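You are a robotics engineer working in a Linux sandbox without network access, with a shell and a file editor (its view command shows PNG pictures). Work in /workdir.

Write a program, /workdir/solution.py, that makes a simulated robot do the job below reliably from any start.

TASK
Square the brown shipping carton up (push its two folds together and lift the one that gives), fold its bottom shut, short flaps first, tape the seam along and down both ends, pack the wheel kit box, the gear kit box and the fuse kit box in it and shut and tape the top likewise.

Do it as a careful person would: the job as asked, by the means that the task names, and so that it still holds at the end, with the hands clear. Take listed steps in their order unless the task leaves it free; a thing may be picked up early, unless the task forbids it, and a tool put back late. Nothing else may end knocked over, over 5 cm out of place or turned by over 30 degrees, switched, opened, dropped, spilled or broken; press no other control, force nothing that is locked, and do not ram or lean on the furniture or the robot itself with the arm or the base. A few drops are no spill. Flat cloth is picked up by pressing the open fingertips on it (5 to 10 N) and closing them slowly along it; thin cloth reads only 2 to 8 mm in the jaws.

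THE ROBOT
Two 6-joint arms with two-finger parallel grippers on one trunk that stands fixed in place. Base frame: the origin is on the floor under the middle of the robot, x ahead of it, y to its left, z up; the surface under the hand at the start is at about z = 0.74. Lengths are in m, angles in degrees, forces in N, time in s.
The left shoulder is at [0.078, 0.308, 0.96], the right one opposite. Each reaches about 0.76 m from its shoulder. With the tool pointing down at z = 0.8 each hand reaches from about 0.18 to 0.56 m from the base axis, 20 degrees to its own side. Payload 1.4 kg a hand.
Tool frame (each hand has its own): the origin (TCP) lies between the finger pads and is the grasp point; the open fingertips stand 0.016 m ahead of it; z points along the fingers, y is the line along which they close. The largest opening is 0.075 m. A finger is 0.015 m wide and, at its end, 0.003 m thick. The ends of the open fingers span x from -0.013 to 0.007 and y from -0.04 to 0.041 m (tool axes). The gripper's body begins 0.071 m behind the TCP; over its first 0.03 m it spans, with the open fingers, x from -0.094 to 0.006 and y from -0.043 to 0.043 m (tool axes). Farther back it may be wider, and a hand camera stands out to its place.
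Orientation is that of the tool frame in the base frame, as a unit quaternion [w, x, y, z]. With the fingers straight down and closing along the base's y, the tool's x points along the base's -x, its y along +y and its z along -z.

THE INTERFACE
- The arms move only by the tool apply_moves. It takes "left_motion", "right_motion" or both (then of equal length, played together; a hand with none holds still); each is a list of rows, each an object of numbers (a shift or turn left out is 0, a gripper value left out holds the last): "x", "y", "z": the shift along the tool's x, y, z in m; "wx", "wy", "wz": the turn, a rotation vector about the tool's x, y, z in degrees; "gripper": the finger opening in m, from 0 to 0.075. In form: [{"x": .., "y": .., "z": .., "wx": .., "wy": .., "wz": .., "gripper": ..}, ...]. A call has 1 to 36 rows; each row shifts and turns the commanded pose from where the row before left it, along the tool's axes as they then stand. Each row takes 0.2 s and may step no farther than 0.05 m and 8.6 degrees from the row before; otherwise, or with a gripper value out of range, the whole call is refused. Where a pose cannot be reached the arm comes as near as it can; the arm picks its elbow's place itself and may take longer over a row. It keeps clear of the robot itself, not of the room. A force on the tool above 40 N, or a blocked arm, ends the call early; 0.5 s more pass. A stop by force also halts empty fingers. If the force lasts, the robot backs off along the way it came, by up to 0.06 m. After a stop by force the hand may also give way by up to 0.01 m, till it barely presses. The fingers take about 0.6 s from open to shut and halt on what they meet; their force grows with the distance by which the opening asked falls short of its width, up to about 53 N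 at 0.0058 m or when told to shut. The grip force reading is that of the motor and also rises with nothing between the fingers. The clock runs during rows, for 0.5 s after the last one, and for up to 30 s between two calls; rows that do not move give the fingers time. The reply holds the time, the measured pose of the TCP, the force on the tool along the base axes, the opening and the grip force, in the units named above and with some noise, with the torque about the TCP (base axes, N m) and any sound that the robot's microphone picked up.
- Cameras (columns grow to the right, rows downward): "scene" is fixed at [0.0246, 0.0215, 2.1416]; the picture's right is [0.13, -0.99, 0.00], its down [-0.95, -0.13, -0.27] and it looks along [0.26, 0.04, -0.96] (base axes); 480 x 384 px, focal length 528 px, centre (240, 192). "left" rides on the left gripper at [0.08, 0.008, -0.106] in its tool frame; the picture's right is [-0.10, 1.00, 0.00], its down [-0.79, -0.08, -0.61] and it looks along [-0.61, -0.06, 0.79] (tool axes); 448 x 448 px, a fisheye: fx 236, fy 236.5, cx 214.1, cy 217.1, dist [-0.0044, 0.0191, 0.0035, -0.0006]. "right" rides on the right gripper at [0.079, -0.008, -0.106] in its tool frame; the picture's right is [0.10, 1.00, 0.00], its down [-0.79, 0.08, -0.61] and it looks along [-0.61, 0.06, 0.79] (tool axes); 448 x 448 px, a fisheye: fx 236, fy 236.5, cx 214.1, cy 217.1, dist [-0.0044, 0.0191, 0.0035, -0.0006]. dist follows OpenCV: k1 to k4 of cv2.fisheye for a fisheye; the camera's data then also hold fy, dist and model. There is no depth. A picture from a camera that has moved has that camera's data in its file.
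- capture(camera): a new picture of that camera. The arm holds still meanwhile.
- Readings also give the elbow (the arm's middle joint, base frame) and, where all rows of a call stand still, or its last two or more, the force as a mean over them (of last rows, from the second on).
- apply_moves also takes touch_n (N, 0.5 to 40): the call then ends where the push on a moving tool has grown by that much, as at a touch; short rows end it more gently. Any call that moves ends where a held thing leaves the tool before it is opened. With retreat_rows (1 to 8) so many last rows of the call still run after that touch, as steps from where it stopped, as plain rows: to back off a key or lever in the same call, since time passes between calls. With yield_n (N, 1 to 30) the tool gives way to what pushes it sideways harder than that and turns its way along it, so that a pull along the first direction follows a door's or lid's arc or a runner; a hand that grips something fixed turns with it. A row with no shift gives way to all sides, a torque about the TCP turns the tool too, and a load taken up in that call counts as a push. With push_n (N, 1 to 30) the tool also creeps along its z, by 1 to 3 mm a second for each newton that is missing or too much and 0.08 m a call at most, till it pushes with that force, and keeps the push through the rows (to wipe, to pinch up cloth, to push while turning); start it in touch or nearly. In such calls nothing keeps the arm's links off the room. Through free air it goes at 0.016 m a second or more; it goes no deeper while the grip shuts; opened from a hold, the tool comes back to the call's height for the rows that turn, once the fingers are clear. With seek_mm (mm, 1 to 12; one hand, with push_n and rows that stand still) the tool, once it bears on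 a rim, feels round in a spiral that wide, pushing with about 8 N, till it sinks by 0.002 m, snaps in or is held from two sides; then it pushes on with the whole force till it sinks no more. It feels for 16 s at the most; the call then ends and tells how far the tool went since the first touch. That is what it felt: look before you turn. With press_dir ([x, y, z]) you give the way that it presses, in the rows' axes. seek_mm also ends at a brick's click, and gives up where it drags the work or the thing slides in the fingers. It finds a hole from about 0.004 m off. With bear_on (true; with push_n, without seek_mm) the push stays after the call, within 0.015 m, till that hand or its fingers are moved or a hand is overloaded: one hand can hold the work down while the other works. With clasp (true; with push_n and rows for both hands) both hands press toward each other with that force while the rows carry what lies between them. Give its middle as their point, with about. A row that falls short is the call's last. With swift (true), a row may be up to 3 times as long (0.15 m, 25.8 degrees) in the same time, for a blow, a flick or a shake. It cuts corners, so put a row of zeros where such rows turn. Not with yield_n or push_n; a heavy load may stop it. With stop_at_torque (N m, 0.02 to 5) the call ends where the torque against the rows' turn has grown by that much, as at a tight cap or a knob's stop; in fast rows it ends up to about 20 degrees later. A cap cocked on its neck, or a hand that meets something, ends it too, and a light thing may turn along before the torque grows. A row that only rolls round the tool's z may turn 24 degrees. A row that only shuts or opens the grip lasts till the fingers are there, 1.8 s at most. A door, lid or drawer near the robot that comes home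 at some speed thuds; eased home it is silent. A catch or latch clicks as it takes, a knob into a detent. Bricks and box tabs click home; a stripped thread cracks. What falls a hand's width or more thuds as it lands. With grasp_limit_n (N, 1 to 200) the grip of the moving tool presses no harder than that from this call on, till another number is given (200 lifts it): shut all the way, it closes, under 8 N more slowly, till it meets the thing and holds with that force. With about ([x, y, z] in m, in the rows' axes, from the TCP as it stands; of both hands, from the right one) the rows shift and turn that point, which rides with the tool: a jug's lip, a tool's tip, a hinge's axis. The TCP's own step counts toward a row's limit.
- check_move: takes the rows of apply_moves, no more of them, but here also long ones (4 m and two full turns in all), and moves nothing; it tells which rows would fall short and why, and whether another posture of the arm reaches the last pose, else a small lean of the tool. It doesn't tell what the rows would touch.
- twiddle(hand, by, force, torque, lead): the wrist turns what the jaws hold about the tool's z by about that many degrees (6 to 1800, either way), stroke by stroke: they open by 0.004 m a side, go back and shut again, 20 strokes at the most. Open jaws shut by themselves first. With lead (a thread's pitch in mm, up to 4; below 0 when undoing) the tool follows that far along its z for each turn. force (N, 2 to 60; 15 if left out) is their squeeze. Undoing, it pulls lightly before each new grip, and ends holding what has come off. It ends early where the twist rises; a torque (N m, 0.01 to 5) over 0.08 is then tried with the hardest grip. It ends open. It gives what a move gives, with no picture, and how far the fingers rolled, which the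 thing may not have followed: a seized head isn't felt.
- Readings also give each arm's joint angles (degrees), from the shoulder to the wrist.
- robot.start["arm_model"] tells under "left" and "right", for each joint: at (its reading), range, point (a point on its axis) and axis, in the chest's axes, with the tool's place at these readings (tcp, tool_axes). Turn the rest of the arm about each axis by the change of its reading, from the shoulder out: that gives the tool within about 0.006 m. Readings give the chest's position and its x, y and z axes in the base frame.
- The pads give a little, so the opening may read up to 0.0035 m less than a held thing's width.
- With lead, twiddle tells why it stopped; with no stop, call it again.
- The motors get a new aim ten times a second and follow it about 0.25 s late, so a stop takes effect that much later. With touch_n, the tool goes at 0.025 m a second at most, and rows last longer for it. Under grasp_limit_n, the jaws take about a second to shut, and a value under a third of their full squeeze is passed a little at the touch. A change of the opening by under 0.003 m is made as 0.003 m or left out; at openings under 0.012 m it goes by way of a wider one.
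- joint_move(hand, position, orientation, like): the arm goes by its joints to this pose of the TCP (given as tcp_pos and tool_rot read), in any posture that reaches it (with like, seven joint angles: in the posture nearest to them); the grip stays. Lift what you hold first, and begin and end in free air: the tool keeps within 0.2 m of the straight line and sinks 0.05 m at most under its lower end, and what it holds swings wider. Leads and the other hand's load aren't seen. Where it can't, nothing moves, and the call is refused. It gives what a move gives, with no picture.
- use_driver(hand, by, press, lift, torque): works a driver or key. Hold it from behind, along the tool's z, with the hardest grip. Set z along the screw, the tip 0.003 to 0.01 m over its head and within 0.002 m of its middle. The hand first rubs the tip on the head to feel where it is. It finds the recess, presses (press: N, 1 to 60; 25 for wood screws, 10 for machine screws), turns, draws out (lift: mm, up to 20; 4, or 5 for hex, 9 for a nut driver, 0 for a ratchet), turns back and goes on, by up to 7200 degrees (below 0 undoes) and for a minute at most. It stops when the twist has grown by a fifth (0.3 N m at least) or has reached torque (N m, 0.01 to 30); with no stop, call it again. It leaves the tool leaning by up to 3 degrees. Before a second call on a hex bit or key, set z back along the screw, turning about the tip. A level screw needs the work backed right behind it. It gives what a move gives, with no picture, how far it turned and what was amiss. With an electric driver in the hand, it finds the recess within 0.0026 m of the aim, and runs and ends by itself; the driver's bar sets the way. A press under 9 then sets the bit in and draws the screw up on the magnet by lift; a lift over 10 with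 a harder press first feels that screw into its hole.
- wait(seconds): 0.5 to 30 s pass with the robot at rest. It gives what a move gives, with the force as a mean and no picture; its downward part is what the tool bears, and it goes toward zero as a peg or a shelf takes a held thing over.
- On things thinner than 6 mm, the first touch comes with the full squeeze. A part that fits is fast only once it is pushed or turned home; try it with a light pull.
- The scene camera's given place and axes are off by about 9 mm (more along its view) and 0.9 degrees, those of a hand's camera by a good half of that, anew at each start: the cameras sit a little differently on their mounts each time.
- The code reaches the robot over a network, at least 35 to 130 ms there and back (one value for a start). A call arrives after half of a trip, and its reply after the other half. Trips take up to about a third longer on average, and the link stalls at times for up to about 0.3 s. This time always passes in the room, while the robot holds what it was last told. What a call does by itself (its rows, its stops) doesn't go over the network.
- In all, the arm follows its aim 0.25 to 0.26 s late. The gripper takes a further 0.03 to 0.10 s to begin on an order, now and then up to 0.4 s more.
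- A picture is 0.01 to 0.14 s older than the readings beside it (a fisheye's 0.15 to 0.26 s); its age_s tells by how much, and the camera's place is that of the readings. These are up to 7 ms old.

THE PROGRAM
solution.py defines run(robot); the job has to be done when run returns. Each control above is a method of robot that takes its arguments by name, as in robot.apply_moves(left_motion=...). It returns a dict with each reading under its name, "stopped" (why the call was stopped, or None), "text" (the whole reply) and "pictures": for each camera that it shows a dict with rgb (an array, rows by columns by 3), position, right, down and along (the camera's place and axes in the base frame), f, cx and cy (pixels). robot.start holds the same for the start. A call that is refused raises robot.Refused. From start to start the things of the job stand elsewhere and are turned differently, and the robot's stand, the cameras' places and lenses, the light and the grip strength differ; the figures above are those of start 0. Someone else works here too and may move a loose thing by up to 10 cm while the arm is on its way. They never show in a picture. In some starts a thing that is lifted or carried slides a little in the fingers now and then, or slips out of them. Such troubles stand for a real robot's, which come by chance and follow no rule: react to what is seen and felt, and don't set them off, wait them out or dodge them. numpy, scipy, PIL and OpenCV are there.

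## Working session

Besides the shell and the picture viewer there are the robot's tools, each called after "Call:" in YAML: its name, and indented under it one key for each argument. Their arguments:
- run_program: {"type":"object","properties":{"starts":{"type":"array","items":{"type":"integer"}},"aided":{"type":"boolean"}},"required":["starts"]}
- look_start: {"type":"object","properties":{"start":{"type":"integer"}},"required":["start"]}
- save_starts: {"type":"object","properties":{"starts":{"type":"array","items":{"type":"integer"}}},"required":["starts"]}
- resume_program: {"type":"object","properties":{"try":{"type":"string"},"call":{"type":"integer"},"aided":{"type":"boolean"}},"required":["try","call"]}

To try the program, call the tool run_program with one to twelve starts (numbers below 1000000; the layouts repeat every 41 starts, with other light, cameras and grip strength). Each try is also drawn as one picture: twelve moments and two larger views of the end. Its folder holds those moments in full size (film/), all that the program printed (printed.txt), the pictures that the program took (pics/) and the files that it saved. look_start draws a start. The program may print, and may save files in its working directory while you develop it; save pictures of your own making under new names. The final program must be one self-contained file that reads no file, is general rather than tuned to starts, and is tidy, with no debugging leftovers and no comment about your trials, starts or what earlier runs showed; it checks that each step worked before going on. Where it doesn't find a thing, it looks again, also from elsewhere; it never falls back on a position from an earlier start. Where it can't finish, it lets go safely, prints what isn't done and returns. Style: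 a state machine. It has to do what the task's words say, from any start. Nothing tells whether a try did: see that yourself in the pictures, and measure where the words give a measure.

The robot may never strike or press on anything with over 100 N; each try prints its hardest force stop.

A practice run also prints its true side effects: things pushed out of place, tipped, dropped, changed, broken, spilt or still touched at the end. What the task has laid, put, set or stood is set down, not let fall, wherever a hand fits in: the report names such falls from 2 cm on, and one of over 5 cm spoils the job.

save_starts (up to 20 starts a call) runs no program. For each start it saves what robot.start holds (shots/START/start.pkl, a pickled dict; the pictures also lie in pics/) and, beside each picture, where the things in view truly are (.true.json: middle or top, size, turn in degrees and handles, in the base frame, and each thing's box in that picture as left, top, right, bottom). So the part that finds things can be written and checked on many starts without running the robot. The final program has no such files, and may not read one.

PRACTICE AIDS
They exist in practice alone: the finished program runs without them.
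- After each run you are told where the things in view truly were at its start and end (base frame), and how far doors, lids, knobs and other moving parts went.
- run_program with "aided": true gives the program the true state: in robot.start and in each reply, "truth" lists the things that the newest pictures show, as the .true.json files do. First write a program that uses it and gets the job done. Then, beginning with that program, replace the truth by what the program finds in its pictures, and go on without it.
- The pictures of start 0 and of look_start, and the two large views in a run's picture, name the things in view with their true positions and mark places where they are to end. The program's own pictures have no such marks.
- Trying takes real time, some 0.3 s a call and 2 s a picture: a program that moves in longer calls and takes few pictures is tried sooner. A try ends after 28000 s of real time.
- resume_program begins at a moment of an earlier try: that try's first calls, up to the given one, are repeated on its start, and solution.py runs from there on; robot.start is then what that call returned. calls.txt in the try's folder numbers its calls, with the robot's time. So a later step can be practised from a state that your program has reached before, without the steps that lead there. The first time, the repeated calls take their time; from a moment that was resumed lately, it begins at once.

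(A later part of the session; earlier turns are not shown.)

```bash
cd /workdir; cat src/d_things.py
```

```text
# ---------------------------------------------------------------- the things

TABLE = 0.736  # its height as the calibrated arms measure it


def ring(corners):
    return np.stack([corners, np.roll(corners, -1, 0)], 1)


def rectangle(length, width, z):
    return np.array([(a * length / 2, b * width / 2, z) for a, b in ((1, 1), (1, -1), (-1, -1), (-1, 1))])


def circle(x, y, z, radius):
    return ring(np.array([(x, y, z) + radius * heading(a) for a in range(0, 360, 15)]))


def dotted(lines, spacing):
    """Points along the lines, and the lines' directions there."""
    counts = np.maximum(np.round(np.linalg.norm(lines[:, 1] - lines[:, 0], axis=1) / spacing).astype(int), 1)
    share = np.concatenate([(np.arange(n) + 0.5) / n for n in counts])[:, None]
    start, end = np.repeat(lines, counts, 0).transpose(1, 0, 2)
    return start + share * (end - start), unit(end - start)


def hidden(points, eye, panels):
    """Which of the points lie behind one of the panels (four corners each) as seen from the eye."""
    corner, a, b = panels[:, 0], panels[:, 1] - panels[:, 0], panels[:, 3] - panels[:, 0]
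    axes = np.linalg.inv(np.stack([a, b, unit(np.cross(a, b))], -1))
    near, far = np.einsum('mij,mj->mi', axes, eye - corner), np.einsum('mij,nmj->nmi', axes, points[:, None] - corner)
    crossed = (near[:, 2] * far[..., 2] < 0) & (np.abs(far[..., 2]) > 0.002)
    hit = near + (far - near) * (near[:, 2] / (near[:, 2] - far[..., 2] + 1e-12))[..., None]
    return (crossed & (np.abs(hit[..., :2] - 0.5) < 0.5).all(-1)).any(1)


def peaks(scores, apart, count):
    tops = np.argwhere(scores == ndimage.maximum_filter(scores, apart))
    return tops[np.argsort(-scores[tuple(tops.T)])[:count]]


class Thing:
    """Something with a pose, edges (lines) that pictures show and faces (panels) that hide them, in its own axes.

    support tells how well the last pictures bore it out in all, and fit for each spot; it is seen from a fit of `sure` on.
    """
    spacing, period, sure = 0.006, 360, 0.22

    def __init__(self, pose):
        self.pose, self.support, self.fit = pose, 0.0, 0.0

    def but(self, **changes):
        other = copy.copy(self)
        vars(other).update(changes)
        return other

    def moved(self, by, turn=0.0):
        return self.but(pose=Pose(self.pose.p + by, rot(Z, turn) @ self.pose.R))

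    @property
    def yaw(self):
        return azimuth(self.pose.R[:, 0])

    def panels(self):
        return np.zeros((0, 4, 3))

    def seen(self, view):
        """The points of its edges that face the camera, and their directions."""
        points, directions = dotted(self.pose.at(self.lines()), self.spacing)
        free = ~hidden(points, view.pose.p, self.pose.at(self.panels()))
        return points[free], directions[free]

    def evidence(self, views, rough=False):
        """The support that the pictures give its edges, and how much of them they show; no spot counts twice."""
        total = np.zeros(2)
        for view in views:
            points, directions = self.seen(view)
            at, way, _ = view.crossing(points, directions)
            weight = view.shows(points) / np.exp(-cdist(at.T, at.T, 'sqeuclidean') / 18).sum(1)
            total += weight @ view.sample(way, at, rough), weight.sum()
        return total

    def rated(self, views):
        support, shown = self.evidence(views)
        support *= self.likeness(views)
        return self.but(support=support, fit=support / max(shown, 20))

    def likeness(self, views):
        return 1.0

    def nearby(self, views, step, shifts, turn, turns, rough=True, count=1):
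        """Itself at the best peaks in a grid of places and turns around where it is."""
        offsets, angles = np.arange(-shifts, shifts + 1) * step, np.arange(-turns, turns + 1) * turn
        grid = np.stack(np.meshgrid(offsets, offsets, 0, indexing='ij'), -1)
        scores = np.zeros((len(angles), len(offsets), len(offsets)))
        for view in views:
            points, directions = self.seen(view)
            for layer, R in zip(scores, (rot(Z, angle) for angle in angles)):
                layer += view.support(self.pose.p + (points - self.pose.p) @ R.T, directions @ R.T, grid, rough).sum(-1)
        return [self.moved(grid[i, j, 0], angles[k]) for k, i, j in peaks(scores, 5, count)]

    def snapped(self, views, reach, swing):
        """Itself, moved on the table to where its edges lie on those of the pictures."""
        turn = math.degrees(0.004 / np.linalg.norm(self.lines()[..., :2], axis=-1).max())
        [thing] = self.nearby(views, 0.004, round(reach / 0.004), turn, round(swing / turn))
        [thing] = thing.nearby(views, 0.0015, 3, turn / 3, 3, False)
        return thing.nearby(views, 0.0005, 2, turn / 9, 2, False)[0].rated(views)

    def candidates(self, views, count):
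        """The places on the table that its level edges fit best."""
        cell = 0.004
        cells = np.stack(np.meshgrid(np.arange(0.15, 0.8, cell), np.arange(-0.85, 0.45, cell), [0], indexing='ij'), -1)
        cells = cells[:, :, 0]
        ways = np.array([heading(way * 180 / WAYS) for way in range(WAYS)])[:, None]

        @functools.cache
        def plan(z):
            total, count = np.zeros((WAYS,) + cells.shape[:2], np.float32), 1
            for view in views:
                shown = view.shows(cells + z * Z) & (np.linalg.norm(cells + z * Z - view.pose.p, axis=-1) < 0.55)
                total[:, shown] += view.support(cells[shown] + z * Z, ways, rough=True)
                count = count + shown
            return np.pad(total / count, [(0, 0), (64, 64), (64, 64)]).astype(np.float32)

        points, directions = dotted(self.pose.at(self.outline()), 1.5 * self.spacing)
        angles = np.arange(0, self.period, math.degrees(0.006 / np.linalg.norm((points - self.pose.p)[:, :2], axis=1).max()))
        scores = np.zeros((len(angles),) + cells.shape[:2], np.float32)
        for score, angle in zip(scores, angles):
            spots = 64 + np.round((points - self.pose.p) @ rot(Z, angle).T / cell).astype(int)
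            for (i, j, _), z, direction in zip(spots, np.round(points[:, 2] / 0.003) * 0.003, directions):
                way = round((azimuth(direction) + angle) * WAYS / 180) % WAYS
                score += plan(z)[way, i:i + score.shape[0], j:j + score.shape[1]]
        return [self.moved((cells[i, j] - self.pose.p) * [1, 1, 0], angles[k]) for k, i, j in peaks(scores, 7, count)]

    def outline(self):
        return self.lines()

    def found(self, views):
        return best(thing.snapped(views, 0.004, 3) for thing in self.candidates(views, 5))

    def refined(self, views):
        return self.snapped(views, 0.024, 10)

    def checked(self, views):
        return self.snapped(views, 0.008, 4)

    def near(self, other, distance, turn):
        return (np.linalg.norm((self.pose.p - other.pose.p)[:2]) < distance
                and abs(wrap(self.yaw - other.yaw, self.period)) < turn)


def best(things):
    return max(things, key=lambda thing: thing.support)


class Kit(Thing):
    """A small box with a white label on its top; its pose is that of its foot."""
    spacing, period, squeeze, weight, rise, CENTRE = 0.005, 180, 12, 1.0, 0.15, (0, 0, 0)

    def __init__(self, name, size, hue):
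        super().__init__(Pose([0, 0, TABLE + 0.008], np.eye(3)))
        self.name, self.size, self.width, self.hue = name, size, size[1], hue

    def outline(self):
        length, width, height = self.size
        return np.vstack([ring(rectangle(length - rim, width - rim, height)) for rim in (0, 0.009)])

    def lines(self):
        top, foot = rectangle(*self.size), rectangle(*self.size[:2], 0)
        return np.vstack([self.outline(), ring(foot), np.stack([foot, top], 1)])

    def panels(self):
        top, foot = ring(rectangle(*self.size)), ring(rectangle(*self.size[:2], 0))
        return np.vstack([np.hstack([top, foot[:, ::-1]]), top[None, :, 0]])

    def headed(self, yaw):
        """The same box, with that of its ends in front which is nearer to this direction."""
        return self.moved(0, 180) if abs(wrap(self.yaw - yaw)) > 90 else self

    def likeness(self, views):
        """Grows with the share of its top's rim that has its colour."""
        length, width, height = self.size
        rim = dotted(self.pose.at(ring(rectangle(length - 0.004, width - 0.004, height))), self.spacing)[0]
        rgb = np.vstack([view.colours(rim[view.shows(rim)]) for view in views] + [np.zeros((1, 3))])
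        hue, saturation, _ = cv2.cvtColor(rgb[None].astype(np.float32), cv2.COLOR_RGB2HSV)[0].T
        return 0.2 + np.mean((np.abs(wrap(hue - self.hue)) < 30) & (saturation > 0.25))


class Gun(Thing):
    """The tape gun on its side: x runs from the handle to the nose, and the origin is at the handle's height."""
    ROLL, ROLLER, GRIP, CENTRE = (0.036, 0.009, 0), (0.14, -0.0505, 0), (-0.05, -0.017, 0), (0.015, 0, 0)
    name, sure, width, squeeze, weight, rise = 'tape gun', 0.28, 0.023, 200, 4.3, 0.075

    def __init__(self):
        super().__init__(Pose([0, 0, TABLE + 0.029], np.eye(3)))

    def lines(self):
        handle = ring(rectangle(0.122, 0.025, 0.01)) + (-0.089, -0.017, 0)
        return np.vstack([handle] + [circle(*self.ROLL[:2], 0.024, radius) for radius in (0.055, 0.038)])


class Carton(Thing):
    """A tube of four walls with a flap at either end of each: x runs along it, z to its bottom end.

    spread is the angle between the front and the left wall (90 when square); flaps[end][wall] are the flaps' angles
    inward, for the ends (bottom, top) and the walls (left, back, right, front).
    """
    name, spacing = 'carton', 0.008
    LENGTH, WIDTH, FLAP, CARD = 0.22, 0.15, 0.075, 0.003
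    HINGE = (0.047, 0.051, 0.047, 0.051)
    LEEWAY, WEIGHTS = np.array([15, 15, 4, 6, 4, 12, 12, 12, 12]), np.array([3, 3, 8, 3, 5, 2, 2, 2, 2])

    def __init__(self):
        super().__init__(Pose([0, 0, TABLE + 0.0065], np.column_stack([Y, -Z, -X])))
        self.spread, self.flaps = 2.0, np.zeros((2, 4))

    def base(self, wall):
        """The middle of a wall, the direction along it and its outward normal, in the carton's axes."""
        across, along = self.WIDTH / 2 * heading(self.spread), self.LENGTH / 2 * X
        corners = [along + across, along - across, -along - across, -along + across]
        a, b = corners[wall], corners[(wall + 1) % 4]
        normal = np.cross(Z, unit(b - a))
        return (a + b) / 2 + self.CARD / 2 * normal, (b - a) / 2, normal

    def wall(self, wall):
        middle, half, _ = self.base(wall)
        rise = self.HINGE[wall] * Z
        return middle + np.array([-half - rise, half - rise, half + rise, -half + rise])

    def flap(self, end, wall):
        middle, half, normal = self.base(wall)
        out, angle = (1 - 2 * end) * Z, self.flaps[end, wall]
        half, leaf = half - self.CARD * unit(half), self.FLAP * (cos(angle) * out - sin(angle) * normal)
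        return middle + self.HINGE[wall] * out + np.array([-half, half, half + leaf, -half + leaf])

    def panels(self):
        return np.array([self.wall(w) for w in range(4)] + [self.flap(e, w) for e in range(2) for w in range(4)])

    def lines(self):
        if self.spread < 10:
            return self.outline()
        panels = self.panels()
        return np.vstack([panels[:4, 1:3]] + [ring(flap) for flap in panels[4:]])

    def outline(self):
        """Of the flat carton: the upper layer."""
        return np.vstack([self.wall(0)[None, 1:3]] + [ring(self.flap(e, w)) for e in range(2) for w in range(2)])

    @property
    def site(self):
        """Level axes at its centre, with y along it to the robot's left."""
        return Pose(self.pose.p, rot(Z, wrap(self.yaw - 90, 180)))

    @property
    def foot(self):
        """The same axes on the table, under the middle of the front wall."""
        return Pose(self.pose.at(self.base(3)[0]) * [1, 1, 0] + TABLE * Z, self.site.R)

    @property
    def turns(self):
        """Quarter turns from lying on the front wall: 1 is bottom up, 3 upright."""
        return round(math.atan2(self.pose.R[2, 2], -self.pose.R[2, 1]) / (math.pi / 2)) % 4

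    def upper(self, side):
        """The index of the upper flap on that side (a direction in the axes of its site)."""
        return self.turns // 2, int(np.argmax([self.pose.R @ self.base(w)[2] @ self.site.R @ side for w in range(4)]))

    def bends(self, *sides):
        return [self.flaps[self.upper(side)] for side in sides]

    def folded(self, angle, *indices):
        flaps = self.flaps.copy()
        for index in indices:
            flaps[index] = angle
        return self.but(flaps=flaps)

    def opened(self, spread):
        """Itself at another spread, with the front wall where it is."""
        other = self.but(spread=spread)
        return other.moved(self.pose.R @ (self.base(3)[0] - other.base(3)[0]))

    def placed(self, place, yaw):
        return self.moved(np.r_[np.asarray(place)[:2] - self.pose.p[:2], 0], wrap(yaw - self.yaw, 180))

    def tipped(self, degrees):
        """Itself, turned about its length so that the side toward the robot rises."""
        return self.but(pose=Pose(self.pose.p, rot(self.site.R[:, 1], degrees) @ self.pose.R)).rested()

    def rested(self):
        """Itself, lifted or lowered to touch the table."""
        return self.moved((TABLE + self.CARD / 2 - self.pose.at(self.panels())[..., 2].min()) * Z)

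    def varied(self, change):
        """Itself, changed in place (three values, mm), direction, spread and upper flaps (degrees)."""
        other = self.moved(change[:3] / 1000, change[3])
        if self.spread < 10:
            return other
        flaps = self.flaps.copy()
        flaps[self.turns // 2] += change[5:] * (self.turns % 2)
        other = other.but(spread=np.clip(self.spread + change[4], 12, 135), flaps=flaps)
        return other.moved((other.rested().pose.p - self.rested().pose.p) * Z)

    def change_from(self, other):
        return np.r_[1000 * (self.pose.p - other.pose.p)[:2], 1000 * (self.pose.p - self.rested().pose.p)[2],
                     wrap(self.yaw - other.yaw), self.spread - other.spread, (self.flaps - other.flaps)[self.turns // 2]]

    def likelihood(self, views, expected, rough=False):
        return self.evidence(views, rough)[0] - self.WEIGHTS @ np.log1p((self.change_from(expected) / self.LEEWAY) ** 2)

    def drawn_in(self, views, expected, width):
        """One step toward the edges that the pictures show within `width` pixels of its own."""
        points, directions = dotted(self.pose.at(self.lines()), self.spacing)
        others = [dotted(other.pose.at(other.lines()), self.spacing)[0] for other in map(self.varied, 0.1 * np.eye(9))]
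        offsets, change = np.linspace(-width, width, 4 * width + 1)[:, None], self.change_from(expected)
        pull = 10 * self.WEIGHTS / (self.LEEWAY ** 2 + change ** 2)
        normal, target = np.diag(pull + 0.02), -pull * change
        for view in views:
            free = ~hidden(points, view.pose.p, self.pose.at(self.panels())) & view.shows(points)
            at, way, across = view.crossing(points[free], directions[free])
            support = view.sample(way, at[:, None] + offsets * across[:, None])
            odds = np.exp(6 * support - 2 * (offsets / width) ** 2)
            miss, weight = (odds * offsets).sum(0) / odds.sum(0), np.maximum((odds * support).sum(0) / odds.sum(0), 0)
            slope = np.array([10 * ((view.project(other[free]) - at) * across).sum(0) for other in others])
            normal, target = normal + (slope * weight) @ slope.T, target + (slope * weight) @ miss
        return self.varied(np.linalg.solve(normal, target))

    def fitted(self, views, expected):
        carton = self
        for width in (6, 4, 3):
            carton = carton.drawn_in(views, expected, width)
        for wall in range(4 if self.turns % 2 else 0):
            bent = [carton.folded(angle, (self.turns // 2, wall)) for angle in range(-6, 105, 6)]
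            carton = max([carton] + bent, key=lambda c: c.likelihood(views, expected))
        for width in (3, 2, 2):
            carton = carton.drawn_in(views, expected, width)
        return carton.rated(views)

    def refined(self, views, swing=15):
        guesses = self.nearby(views, 0.008, 14, 3, swing // 3, count=6)
        for change in (-12, 12) if self.spread > 10 else ():
            guesses += self.varied(change * np.eye(9)[4]).nearby(views, 0.008, 4, 3, 4, count=2)
        guesses.sort(key=lambda guess: -guess.likelihood(views, self, True))
        return max((guess.fitted(views, self) for guess in [self] + guesses[:3]), key=lambda guess: guess.likelihood(views, self))

    def holds(self, kit):
        return (np.abs(self.site.local(kit.pose.p)[:2]) < (self.WIDTH / 2, self.LENGTH / 2)).all()

    def tape_contrast(self, views):
        """By how much the seam's two halves and the two end walls below it differ in tint from the card beside them."""
        stretches = [((0, side * y, 0.054) for y in (0.03, 0.06, 0.09)) for side in (1, -1)]
        stretches += [((0, side * 0.112, z) for z in (0.025, 0.032, 0.039)) for side in (1, -1)]
        contrasts = []
        for stretch, normal in zip(stretches, (Z, Z, Y, -Y)):
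            points = self.site.at(np.array(list(stretch))[:, None] + np.outer((-0.012, 0.012, -0.05, 0.05), X))
            facing = [view for view in views if unit(view.pose.p - points[1, 0]) @ self.site.R @ normal > 0.15]
            tints = [np.diff(np.log(view.colours(points) + 12)) for view in facing if view.shows(points).all()]
            contrasts.append(max((np.linalg.norm(t[:, :2] - t[:, 2:], axis=-1).mean() for t in tints), default=np.nan))
        return np.array(contrasts)


def kits():
    return [Kit('wheel kit box', (0.09, 0.055, 0.034), 215), Kit('gear kit box', (0.095, 0.052, 0.04), 20),
            Kit('fuse kit box', (0.075, 0.045, 0.028), 125)]
```

```bash
cd /workdir; cat src/e_skills.py
```

```text
# ---------------------------------------------------------------- squaring the carton up and moving it

SHUT, OPEN = dict.fromkeys(HANDS, 0.0), dict.fromkeys(HANDS, 0.075)
TRAVEL = dict(arc=True, step=0.05, turn=8)
SETTLE = 4  # rows at rest before a picture, which is older than the readings
PARK = {'left': Pose((0.3, 0.42, 1.03), down(0, 20)), 'right': Pose((0.33, -0.36, 1.08), down(0, 20))}


def reachable(*keys, margin=3):
    return all(inverse(hand, goal)[1] > margin for key in keys for hand, goal in key.items())


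def eased(hand, goal, about=None):
    """The goal, leant about the fingertips (or that point) toward the shoulder as far as the arm needs to reach it."""
    about = goal.at(TIP) if about is None else about
    axis = np.cross(about - shoulder(hand), Z)
    leant = (Pose(about, rot(axis, angle)) @ goal.shifted(-about) for angle in range(0, 61, 3))
    return next((pose for pose in leant if reachable({hand: pose}, margin=5)), goal)


def raised(key, by):
    return {hand: eased(hand, goal.free().shifted(by * Z)) for hand, goal in key.items()}


def pointing(hand, points):
    """The most upright way for the fingers to touch all of these points, or None."""
    for pitch in range(10, 56, 5):
        R = down(azimuth(np.mean(points, 0) - shoulder(hand)), pitch)
        if reachable(*({hand: touch(point, R)} for point in points), margin=12):
            return R


def slide(rig, carton, place, turn):
    """Press on the flat carton with the fingertips, slide it to the place and turn it."""
    way = heading(90 - turn / 2)
    arm = way * min(np.array([0.155, 0.095]) / np.maximum(np.abs(way @ carton.pose.R)[::2], 1e-6))

    def tracks(arms, turn):
        return {hand: [carton.moved(t * (place - carton.pose.p), t * turn).pose.at(arm @ carton.pose.R)
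                       for t in np.linspace(0, 1, 5)] for hand, arm in arms.items()}

    place = np.r_[place[:2], carton.pose.p[2]]
    paths = tracks({'left': arm, 'right': -arm}, turn)
    if pointing('left', paths['left']) is None:
        paths, turn = tracks({'right': np.zeros(3)}, 0), 0
    tools = {hand: pointing(hand, path) for hand, path in paths.items()}
    if any(R is None for R in tools.values()):
        raise Trouble('the flat carton is out of reach')
    drags = {hand: np.vstack([np.zeros(3), -3.3 * unit(np.diff(path, axis=0) + 1e-9)]) for hand, path in paths.items()}
    keys = [{hand: touch(paths[hand][k], R, force=6 * Z + drags[hand][k]) for hand, R in tools.items()} for k in range(5)]
    rig.move(raised(keys[0], 0.05), grip=dict.fromkeys(tools, 0.0), **TRAVEL)
    rig.move(raised(keys[0], 0.01), *keys, step=0.012, turn=3, rest=1)
    rig.move(raised(keys[-1], 0.01), raised(keys[-1], 0.06))
    return carton.moved(place - carton.pose.p, turn)


def ridge(angle):
    """Where the fold that gives is, from the carton's foot, at that spread."""
    return np.array([0, -Carton.LENGTH / 2 - Carton.WIDTH * cos(angle), Carton.WIDTH * sin(angle)])


def block(lean, force, gap=0.0):
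    """The left fingertips on the table, beside the fold that stays down. They chatter if they slide tip first, so
    they wait there for the right hand to bring the carton up to them."""
    return touch((0, Carton.LENGTH / 2 + 0.005 + gap, 0), down(0, 15, -lean), force=(0, force, 4.5))


def prise(rig, carton, push):
    """Push the two folds together and lift the right one."""
    def hands(angle, force, gap=0.0):
        tip = ridge(angle) - (0, 0.005 + gap, np.interp(angle, [0, 8, 90], [0, 0.003, 0.02]))
        tool = down(0, 15, np.interp(angle, [8, 45, 100], [-3, 5, 20]))
        return carton.foot.key(left=block(35 + max(angle - 30, 0) / 5, max(force - 3, 0), max(gap - 0.022, 0)),
                               right=touch(tip, tool, force=(0, -force, 3 if angle == 0 else -1.5)))

    carton = carton.moved(0.01 * carton.site.R[:, 1])
    rig.move(raised(hands(0, 0, 0.022), 0.05), grip=SHUT, **TRAVEL)
    rig.move(raised(hands(0, 0, 0.022), 0.006), hands(0, 0, 0.022), *(hands(0, force) for force in range(3, push + 1)),
             step=0.01, rest=2)
    rig.move(hands(8, push), hands(16, 0.8 * push), step=0.005)
    rig.move(hands(26, 10), hands(40, 6), *(hands(angle, 3.5) for angle in (55, 70, 85, 100)), step=0.012)
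    rig.move(*(hands(angle, 0) for angle in (85, 70, 55, 40)), hands(30, 0, 0.03), step=0.02)
    rig.move(raised(hands(60, 0, 0.085), 0.04))
    return carton.opened(45)


def square(rig, carton, most, hold):
    """Straddle the upper right fold and bend the walls past square, since they spring back."""
    def fork(angle, effort=1.0):
        lead = min(0.012, 0.025 * cos(angle) / sin(angle)) - 0.003
        tip = ridge(angle) + (0, lead, np.interp(angle, [70, 95], [-0.012, -0.02]))
        goal = touch(tip, down(0, 15, 25), (0, -0.03, 0.016),
                     -effort * np.interp(angle, [45, 70, 100, 135], [0, 2.5, 3.5, 2]) * Y)
        return goal.loaded(goal.at((0, 0.03, 0.016)), effort * np.interp(angle, [85, 105, 135], [0, 7, 6]) * Z)

    carton = carton.moved(0.008 * carton.site.R[:, 1])
    foot, first = carton.foot, carton.spread
    away = foot.key(left=block(48, 0), right=fork(first, 0).shifted(-0.033 * Y))
    rig.move(raised(away, 0.06), grip={'left': 0.0, 'right': 0.06}, **TRAVEL)
    rig.move(raised(away, 0.006), foot.key(left=block(48, 0), right=fork(first, 0).shifted(-0.02 * Y)),
             *(foot.key(left=block(48, 1.5), right=fork(a)) for a in np.linspace(first, 105, 7)), step=0.012)
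    rig.move(foot.key(left=block(48, 0, 0.04).free().shifted(0.03 * Z)),
             foot.key(left=block(35, 0, 0.14).free().shifted(0.16 * Z)))
    rig.move(*(foot.key(right=fork(a)) for a in np.linspace(110, most, 5)), step=0.01)
    rig.wait(hold)
    rig.move(*(foot.key(right=fork(a, k)) for a, k in zip(np.linspace(most, 85, 7), np.linspace(0.7, 0, 7))), step=0.012)
    rig.move(foot.key(right=fork(85, 0).shifted((0, -0.03, 0.05))))
    return carton.opened(90)


def clasp(site, point, pitch, gap=0.0, force=0.0, lean=38):
    """The closed fingertips of both hands against the end walls, on either side of the point."""
    return site.key(**{hand: touch(point + side * (0.116 + gap) * Y, down(0, pitch, -lean * side), (-0.003, 0, 0.016),
                                   side * force * Y) for hand, side in SIDE.items()})


def tumble(rig, carton, place):
    """Lift the carton by its end walls, off its centre, so that it swings by a quarter turn, and set it down with a
    forward stroke, which rights it if it has swung short."""
    pivot = np.array([(-0.028, 0, 0), (-0.04, 0, -0.008), (-0.032, 0, 0)][carton.turns])
    after, site = carton.tipped(90).placed(place, 90), carton.site
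    top = max(carton.tipped(a).pose.p[2] + (rot(Y, a) @ pivot)[2] for a in range(0, 91, 10)) + 0.012
    end = rot(Y, 90) @ pivot

    def aloft(t, height, pitch):
        between = site.toward(after.site, t)
        point = (pivot + t * (end - 0.05 * X - pivot)) * [1, 1, 0] + (height - between.p[2]) * Z
        return clasp(between, point, pitch, force=5.5)

    low = site.at(pivot)[2]
    last = next((pitch for pitch in range(-15, 15, 3) if reachable(aloft(1, top, pitch), clasp(after.site, end, pitch))), 15)
    first = min(last + 70, 62)
    rig.move(raised(clasp(site, pivot, first, 0.04), 0.1), grip=SHUT, **TRAVEL)
    rig.move(clasp(site, pivot, first, 0.02))
    rig.move(clasp(site, pivot, first), aloft(0, low, first), step=0.008)
    rig.move(*(aloft(t, low + rise * (top - low), first + roll * (last - first))
               for t, rise, roll in ((0.1, 0.4, 0.15), (0.5, 0.8, 0.45), (0.9, 1, 0.8), (1, 1, 1))), step=0.012, turn=4, rest=2)
    stroke = (-0.038, 0, 0.013), (-0.012, 0, 0.005), (0, 0, -0.004)
    rig.move(*(clasp(after.site, end + offset, last, force=5.5) for offset in stroke), clasp(after.site, end, last, 0.003),
             clasp(after.site, end, last + 10, 0.025), step=0.008)
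    rig.move(raised(clasp(after.site, end, 20, 0.05), 0.1))
    return after


def shift(rig, carton, place, yaw):
    """Take the standing carton by its end walls and slide it to the place and the direction."""
    after = carton.placed(place, yaw)
    sites = [carton.site.toward(after.site, t) for t in np.linspace(0, 1, 5)]
    point, lean = (-0.035 * X, 26) if min(carton.bends(Y, -Y)) > 70 else (0 * X, 38)

    def ease(hand, pitch):
        return min(15, *(inverse(hand, clasp(site, point, pitch, 0.02, 0, lean)[hand])[1] for site in sites))

    pitches = {hand: max(range(10, 71, 5), key=functools.partial(ease, hand)) for hand in HANDS}

    def hands(site, gap=0.0, force=0.0):
        return {hand: clasp(site, point, pitch, gap, force, lean)[hand] for hand, pitch in pitches.items()}

    rig.move(raised(hands(sites[0], 0.035), 0.13), grip=SHUT, **TRAVEL)
    rig.move(hands(sites[0], 0.02))
    rig.move(hands(sites[0]), *(hands(site, force=6) for site in sites), hands(sites[-1], 0.02), step=0.008, turn=3)
    rig.move(raised(hands(sites[-1], 0.035), 0.13))
    return after


# ---------------------------------------------------------------- folding the flaps


def facing(side, angle):
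    """The directions along and across a flap on that side, at that angle."""
    return cos(angle) * Z - sin(angle) * side, sin(angle) * Z + cos(angle) * side


def on_flap(site, hand, side, angle, radius, lean, gap=0.0, push=0.0, press=0.0):
    """The shut fingertips on the outside of the flap on that side (at a radius below zero: on its wall), pushing
    across it and pressing toward its hinge. At a lean of 40 the fingers' edge stands upright."""
    along, across = facing(side, angle)
    hinge = 0.111 * side + 0.047 * Z if side[1] else 0.077 * side + (0, 0.045, 0.051)
    point, force = hinge + radius * along + (0.002 + gap) * across, push * across + press * along
    if side[0] > 0:
        return site.key(left=touch(point + 0.003 * across, rot(Y, 1.7 * lean - 25) @ down(-90, 42), force=force))
    corner = (np.interp(angle, [60, 130], [-0.008, 0.007]), 0, 0.016)
    tools = (rot(Y, -tilt) @ down(azimuth(-side), lean) for tilt in range(4, 41, 3))
    goals = [site @ touch(point, tool, corner, force) for tool in tools]
    return {hand: next((goal for goal in goals if reachable({hand: goal}, margin=6)), goals[-1])}


def crease(rig, carton, side, hold):
    """Fold a flap down level while the other hand backs the wall opposite, and let it spring back halfway.

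    The fingers' slanting edge pushes it from above, because the open tube collapses when squeezed from end to end.
    """
    hand, other = HANDS if side.sum() > 0 else HANDS[::-1]
    flap = functools.partial(on_flap, carton.site, hand, side)
    brace = functools.partial(on_flap, carton.site, other, -side, 0, -0.012, 43 if side[1] else 35)
    rig.move(raised(flap(0, 0.056, 0, 0.025), 0.05) | raised(brace(0.03), 0.1), grip=SHUT, **TRAVEL)
    rig.move(flap(0, 0.06, 0, 0.025) | brace(0.01), step=0.02)
    angle, more = 10, 0.0
    for _ in range(14):
        push = (1 if side[1] else 1.45) * (np.interp(angle, [0, 30, 45], [2, 4.5, 6.5]) + np.clip(more, -2, 5))
        radius, lean, gap, press = (np.interp(angle, [20, 40], [0.056, 0.062]), np.interp(angle, [44, 88], [0, 20]),
                                    0.022 * max(sin(36 - angle), 0), np.interp(angle, [25, 40], [3, 0]))
        rig.move(flap(angle, radius, lean, gap, push, press) | brace(0, max(push * cos(angle) - 2, 1)), step=0.008)
        lag = (rig.pose(hand).at(TIP) - rig.goal(hand).at(TIP)) @ carton.site.R @ facing(side, angle)[1]
        if angle == 90:
            break
        angle, more = min(angle + np.clip(11 - 900 * lag, -5, 16), 90), more + 250 * lag
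    rig.wait(hold)
    rig.move(flap(50, 0.062, 20) | brace(0.01), flap(15, 0.11, 30) | raised(brace(0.03), 0.1), step=0.02)
    return carton.folded(50, carton.upper(side))


def overfold(rig, carton, hold):
    """Bend both short flaps deep into the carton, so that they spring back no farther than to level."""
    def both(*stroke):
        return on_flap(carton.site, 'left', Y, *stroke) | on_flap(carton.site, 'right', -Y, *stroke)

    rig.move(both(10, 0.11, 35), grip=SHUT, **TRAVEL)
    rig.move(both(25, 0.062, 35), both(55, 0.06, 35, 0, 1.5), both(90, 0.058, 35, 0, 4.5), both(115, 0.055, 30, 0, 5),
             both(135, 0.052, 24, 0, 5.5), both(148, 0.05, 20, 0, 6), step=0.01)
    rig.wait(hold)
    rig.move(both(125, 0.052, 27), both(90, 0.058, 35), both(45, 0.062, 35), both(10, 0.11, 35), step=0.015)
    return carton.folded(90, carton.upper(Y), carton.upper(-Y))


def straddle(site, up, force=0.0):
    """The left fingertips over the two long flaps, one on each."""
    return site.key(left=touch((0, 0.045, 0.051 + up), down(-90, 42), (0, 0, 0.014), force * Z))


def hold_shut(rig, carton):
    rig.move(straddle(carton.site, 0.09), grip={'left': 0.07}, **TRAVEL)
    rig.move(straddle(carton.site, 0.06), straddle(carton.site, 0.03, 3), straddle(carton.site, 0.004, 16), step=0.01)
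    return carton.folded(90, carton.upper(X), carton.upper(-X))


# ---------------------------------------------------------------- picking up and setting down


def carried(thing, grasp, up=0.0):
    """The goal of the tool that holds the thing that far above its pose."""
    pose = thing.pose.shifted(up * Z)
    return (pose @ grasp).loaded(pose.at(thing.CENTRE), -thing.weight * Z)


def take(rig, hand, thing, grasp):
    """Look at the thing once more from just above it, and grasp it."""
    rig.move(raised({hand: thing.pose @ grasp}, thing.rise), grip={hand: 0.075}, **TRAVEL)
    rig.move(raised({hand: thing.pose @ grasp}, 0.06), rest=SETTLE)
    thing = thing.checked([rig.view(hand)])
    if thing.fit < thing.sure:
        raise Trouble('the %s is no longer where it was' % thing.name)
    rig.move(raised({hand: thing.pose @ grasp}, 0.035), {hand: thing.pose @ grasp}, step=0.012, rest=2)
    if abs(rig.grip(hand, 0.0, thing.squeeze) - thing.width) > 0.006:
        rig.grip(hand, 0.075)
        raise Trouble('the fingers missed the ' + thing.name)
    rig.held = hand, thing, grasp
    return thing


def put(rig, thing, rise):
    """Set the held thing down in that pose, let go and rise."""
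    hand, _, grasp = rig.held
    rig.move({hand: carried(thing, grasp, 0.01)}, step=0.015)
    rig.move({hand: (thing.pose @ grasp).loaded(thing.pose.p, 1.5 * Z)}, step=0.005, rest=2)
    if abs(rig.width(hand) - thing.width) > 0.008:
        raise Trouble('the %s has slipped from the fingers' % thing.name)
    rig.grip(hand, thing.width + (0.006 if isinstance(thing, Kit) else 0.035))
    rig.held = None
    rig.move(raised({hand: thing.pose @ grasp}, 0.035), step=0.012)
    rig.move(raised({hand: thing.pose @ grasp}, rise))
    return thing


def withdraw(rig):
    """Draw the low hands back along their fingers and up, and make sure of both arms' commands."""
    for hand in HANDS:
        goal = rig.goal(hand)
        if goal.p[2] < 1.0:
            back = eased(hand, goal.free().shifted(-0.04 * goal.R[:, 2]))
            rig.move({hand: back}, raised({hand: back}, np.clip(0.98 - back.p[2], 0.01, 0.12)), step=0.015)
        rig.regain(hand)


# ---------------------------------------------------------------- the tape gun

TAPING_GRASP = Pose(Gun.GRIP, down(180, -20))


def handy(gun, wall, margin):
    """Whether the right hand can take the gun for taping where it lies, with its wrist motor clear of the wall."""
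    goal = gun.pose @ TAPING_GRASP
    points, axes, _ = links('right', inverse('right', goal)[0])
    return (reachable({'right': goal}, {'right': goal.shifted(0.04 * Z)}, margin=margin)
            and (points[4] - 0.075 * axes[4])[1] > wall + 0.036 + 0.003 * margin)


def handy_place(gun, place, wall):
    """The gun, turned and moved toward the place no more than it takes to be handy."""
    way = np.r_[place - gun.pose.p[:2], 0]
    for share, turn in itertools.product(np.linspace(0, 1, 5), range(0, 80 - round(gun.yaw), 5)):
        if handy(gun.moved(share * way, turn), wall, 9):
            return gun.moved(share * way, turn)
    raise Trouble('the tape gun cannot be taken')


def turning_grasp(gun, after):
    grasps = [Pose(Gun.GRIP, down(0, pitch)) for pitch in range(10, 51, 5)]
    return next((g for g in grasps if reachable(*({'right': carried(at, g, 0.012)} for at in (gun, after)), margin=8)), grasps[-1])


def rolling(site, along, up, slope, out=0.0, lift=0.0):
    """The gun on the seam, with the roller at that place, the handle at that slope, and a force on the roller."""
    R = rot(X, slope) @ np.column_stack([-Y, Z, -X])
    roller = np.array([0, along, up])
    goal = carried(Gun().but(pose=Pose(roller - R @ Gun.ROLLER, R)), TAPING_GRASP)
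    return site.key(right=goal.loaded(roller, np.array([0, out, lift])))


def tape(rig, carton):
    """Roll the tape up the far end, along the seam and down the near end, and cut it there."""
    site, end, top = carton.site, 0.123, 0.065
    roll, press = functools.partial(rolling, site), functools.partial(on_flap, site @ Pose(0.04 * Y, np.eye(3)), 'left', X, 90)
    rig.move(roll(-0.18, 0.15, 90), arc=True, step=0.04, turn=6)
    rig.move(roll(-end - 0.03, 0.07, 100), roll(-end - 0.025, 0.005, 100), step=0.015, rest=1)
    rig.move(roll(-end, 0.005, 100), roll(-end, 0.005, 100, -6), roll(-end, 0.05, 100, -6), roll(-end, 0.062, 100, -3),
             roll(-0.11, 0.07, 98), roll(-0.094, 0.07, 95), roll(-0.092, top, 95, -1, 6), roll(-0.08, top, 90, -1, 8),
             roll(-0.04, top, 76, 0, 8), step=0.005, turn=4)
    rig.move(straddle(site, 0.03))
    rig.move(press(-0.03, 35, 0.035), grip={'left': 0.0})
    rig.move(press(0.012, 35, 0.015), press(0.012, 35, -0.002, 16), step=0.012)
    rig.move(roll(0, top, 55, 0, 8), roll(0.04, top, 38, 0, 8), roll(0.08, top, 28, 0, 8), step=0.008, turn=4)
    rig.move(roll(0.115, top, 25, 0, 7), roll(0.125, top, 25, 0, 3), roll(0.132, 0.06, 25), roll(0.13, 0.035, 28),
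             roll(end, 0.035, 28, 6), roll(end, -0.008, 34, 6), roll(end, -0.008, 57, 4), step=0.005, turn=4, rest=1)
    rig.move(roll(end + 0.035, -0.005, 50), step=0.008)
    rig.move(press(0.012, 35, 0.04))
    rig.move({'left': PARK['left']}, **TRAVEL)
    rig.move(roll(end + 0.04, 0.12, 55), roll(-0.1, 0.12, 75), roll(-0.18, 0.15, 90))


# ---------------------------------------------------------------- the kit boxes


def grasp_of(kit, along=0.0, pitch=0.0, lean=0.0):
    """The tool's pose in the kit's own axes: across its width, near its top."""
    return touch((along, 0, kit.size[2] - 0.018), down(0, pitch, lean))


def hand_over(rig, kit, place):
    """The left hand sets the kit down where the right one reaches it."""
    kit = kit.headed(-90)
    after = kit.but(pose=Pose((*place, TABLE), rot(Z, -90)))
    beside = kit.but(pose=Pose((kit.pose.p[0], min(kit.pose.p[1], place[1] + 0.1), kit.pose.p[2]), after.pose.R))
    grasps = (grasp_of(kit, 0, pitch, lean) for lean in range(0, 40, 3) for pitch in (8, 16))
    grasp = next((g for g in grasps if reachable(*({'left': carried(at, g, 0.015)} for at in (kit, beside)))), None)
    if grasp is None:
        raise Trouble('the %s is out of reach' % kit.name)
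    kit = take(rig, 'left', kit, grasp)
    rig.move(*({'left': carried(at, grasp, up)} for at, up in ((kit, 0.012), (beside, 0.012), (after, 0.02))), step=0.02)
    return put(rig, after, 0.15)


def stow(rig, kit, carton, berth):
    """The right hand sets the kit on the carton's floor."""
    across, along, tilt, off, pitch = berth
    after = kit.but(pose=carton.site @ Pose((across, along, -0.047), rot(Y, -tilt) @ rot(Z, 90)))
    grasp = grasp_of(kit, off, pitch)
    kit = take(rig, 'right', kit.headed(90), grasp)
    rig.move(*({'right': eased('right', carried(at, grasp, 0.2))} for at in (kit, after)))
    rig.move({'right': carried(after, grasp, 0.14)}, step=0.015)
    return put(rig, after, 0.18).but(pose=Pose(after.pose.p, rot(Z, after.yaw)))
```

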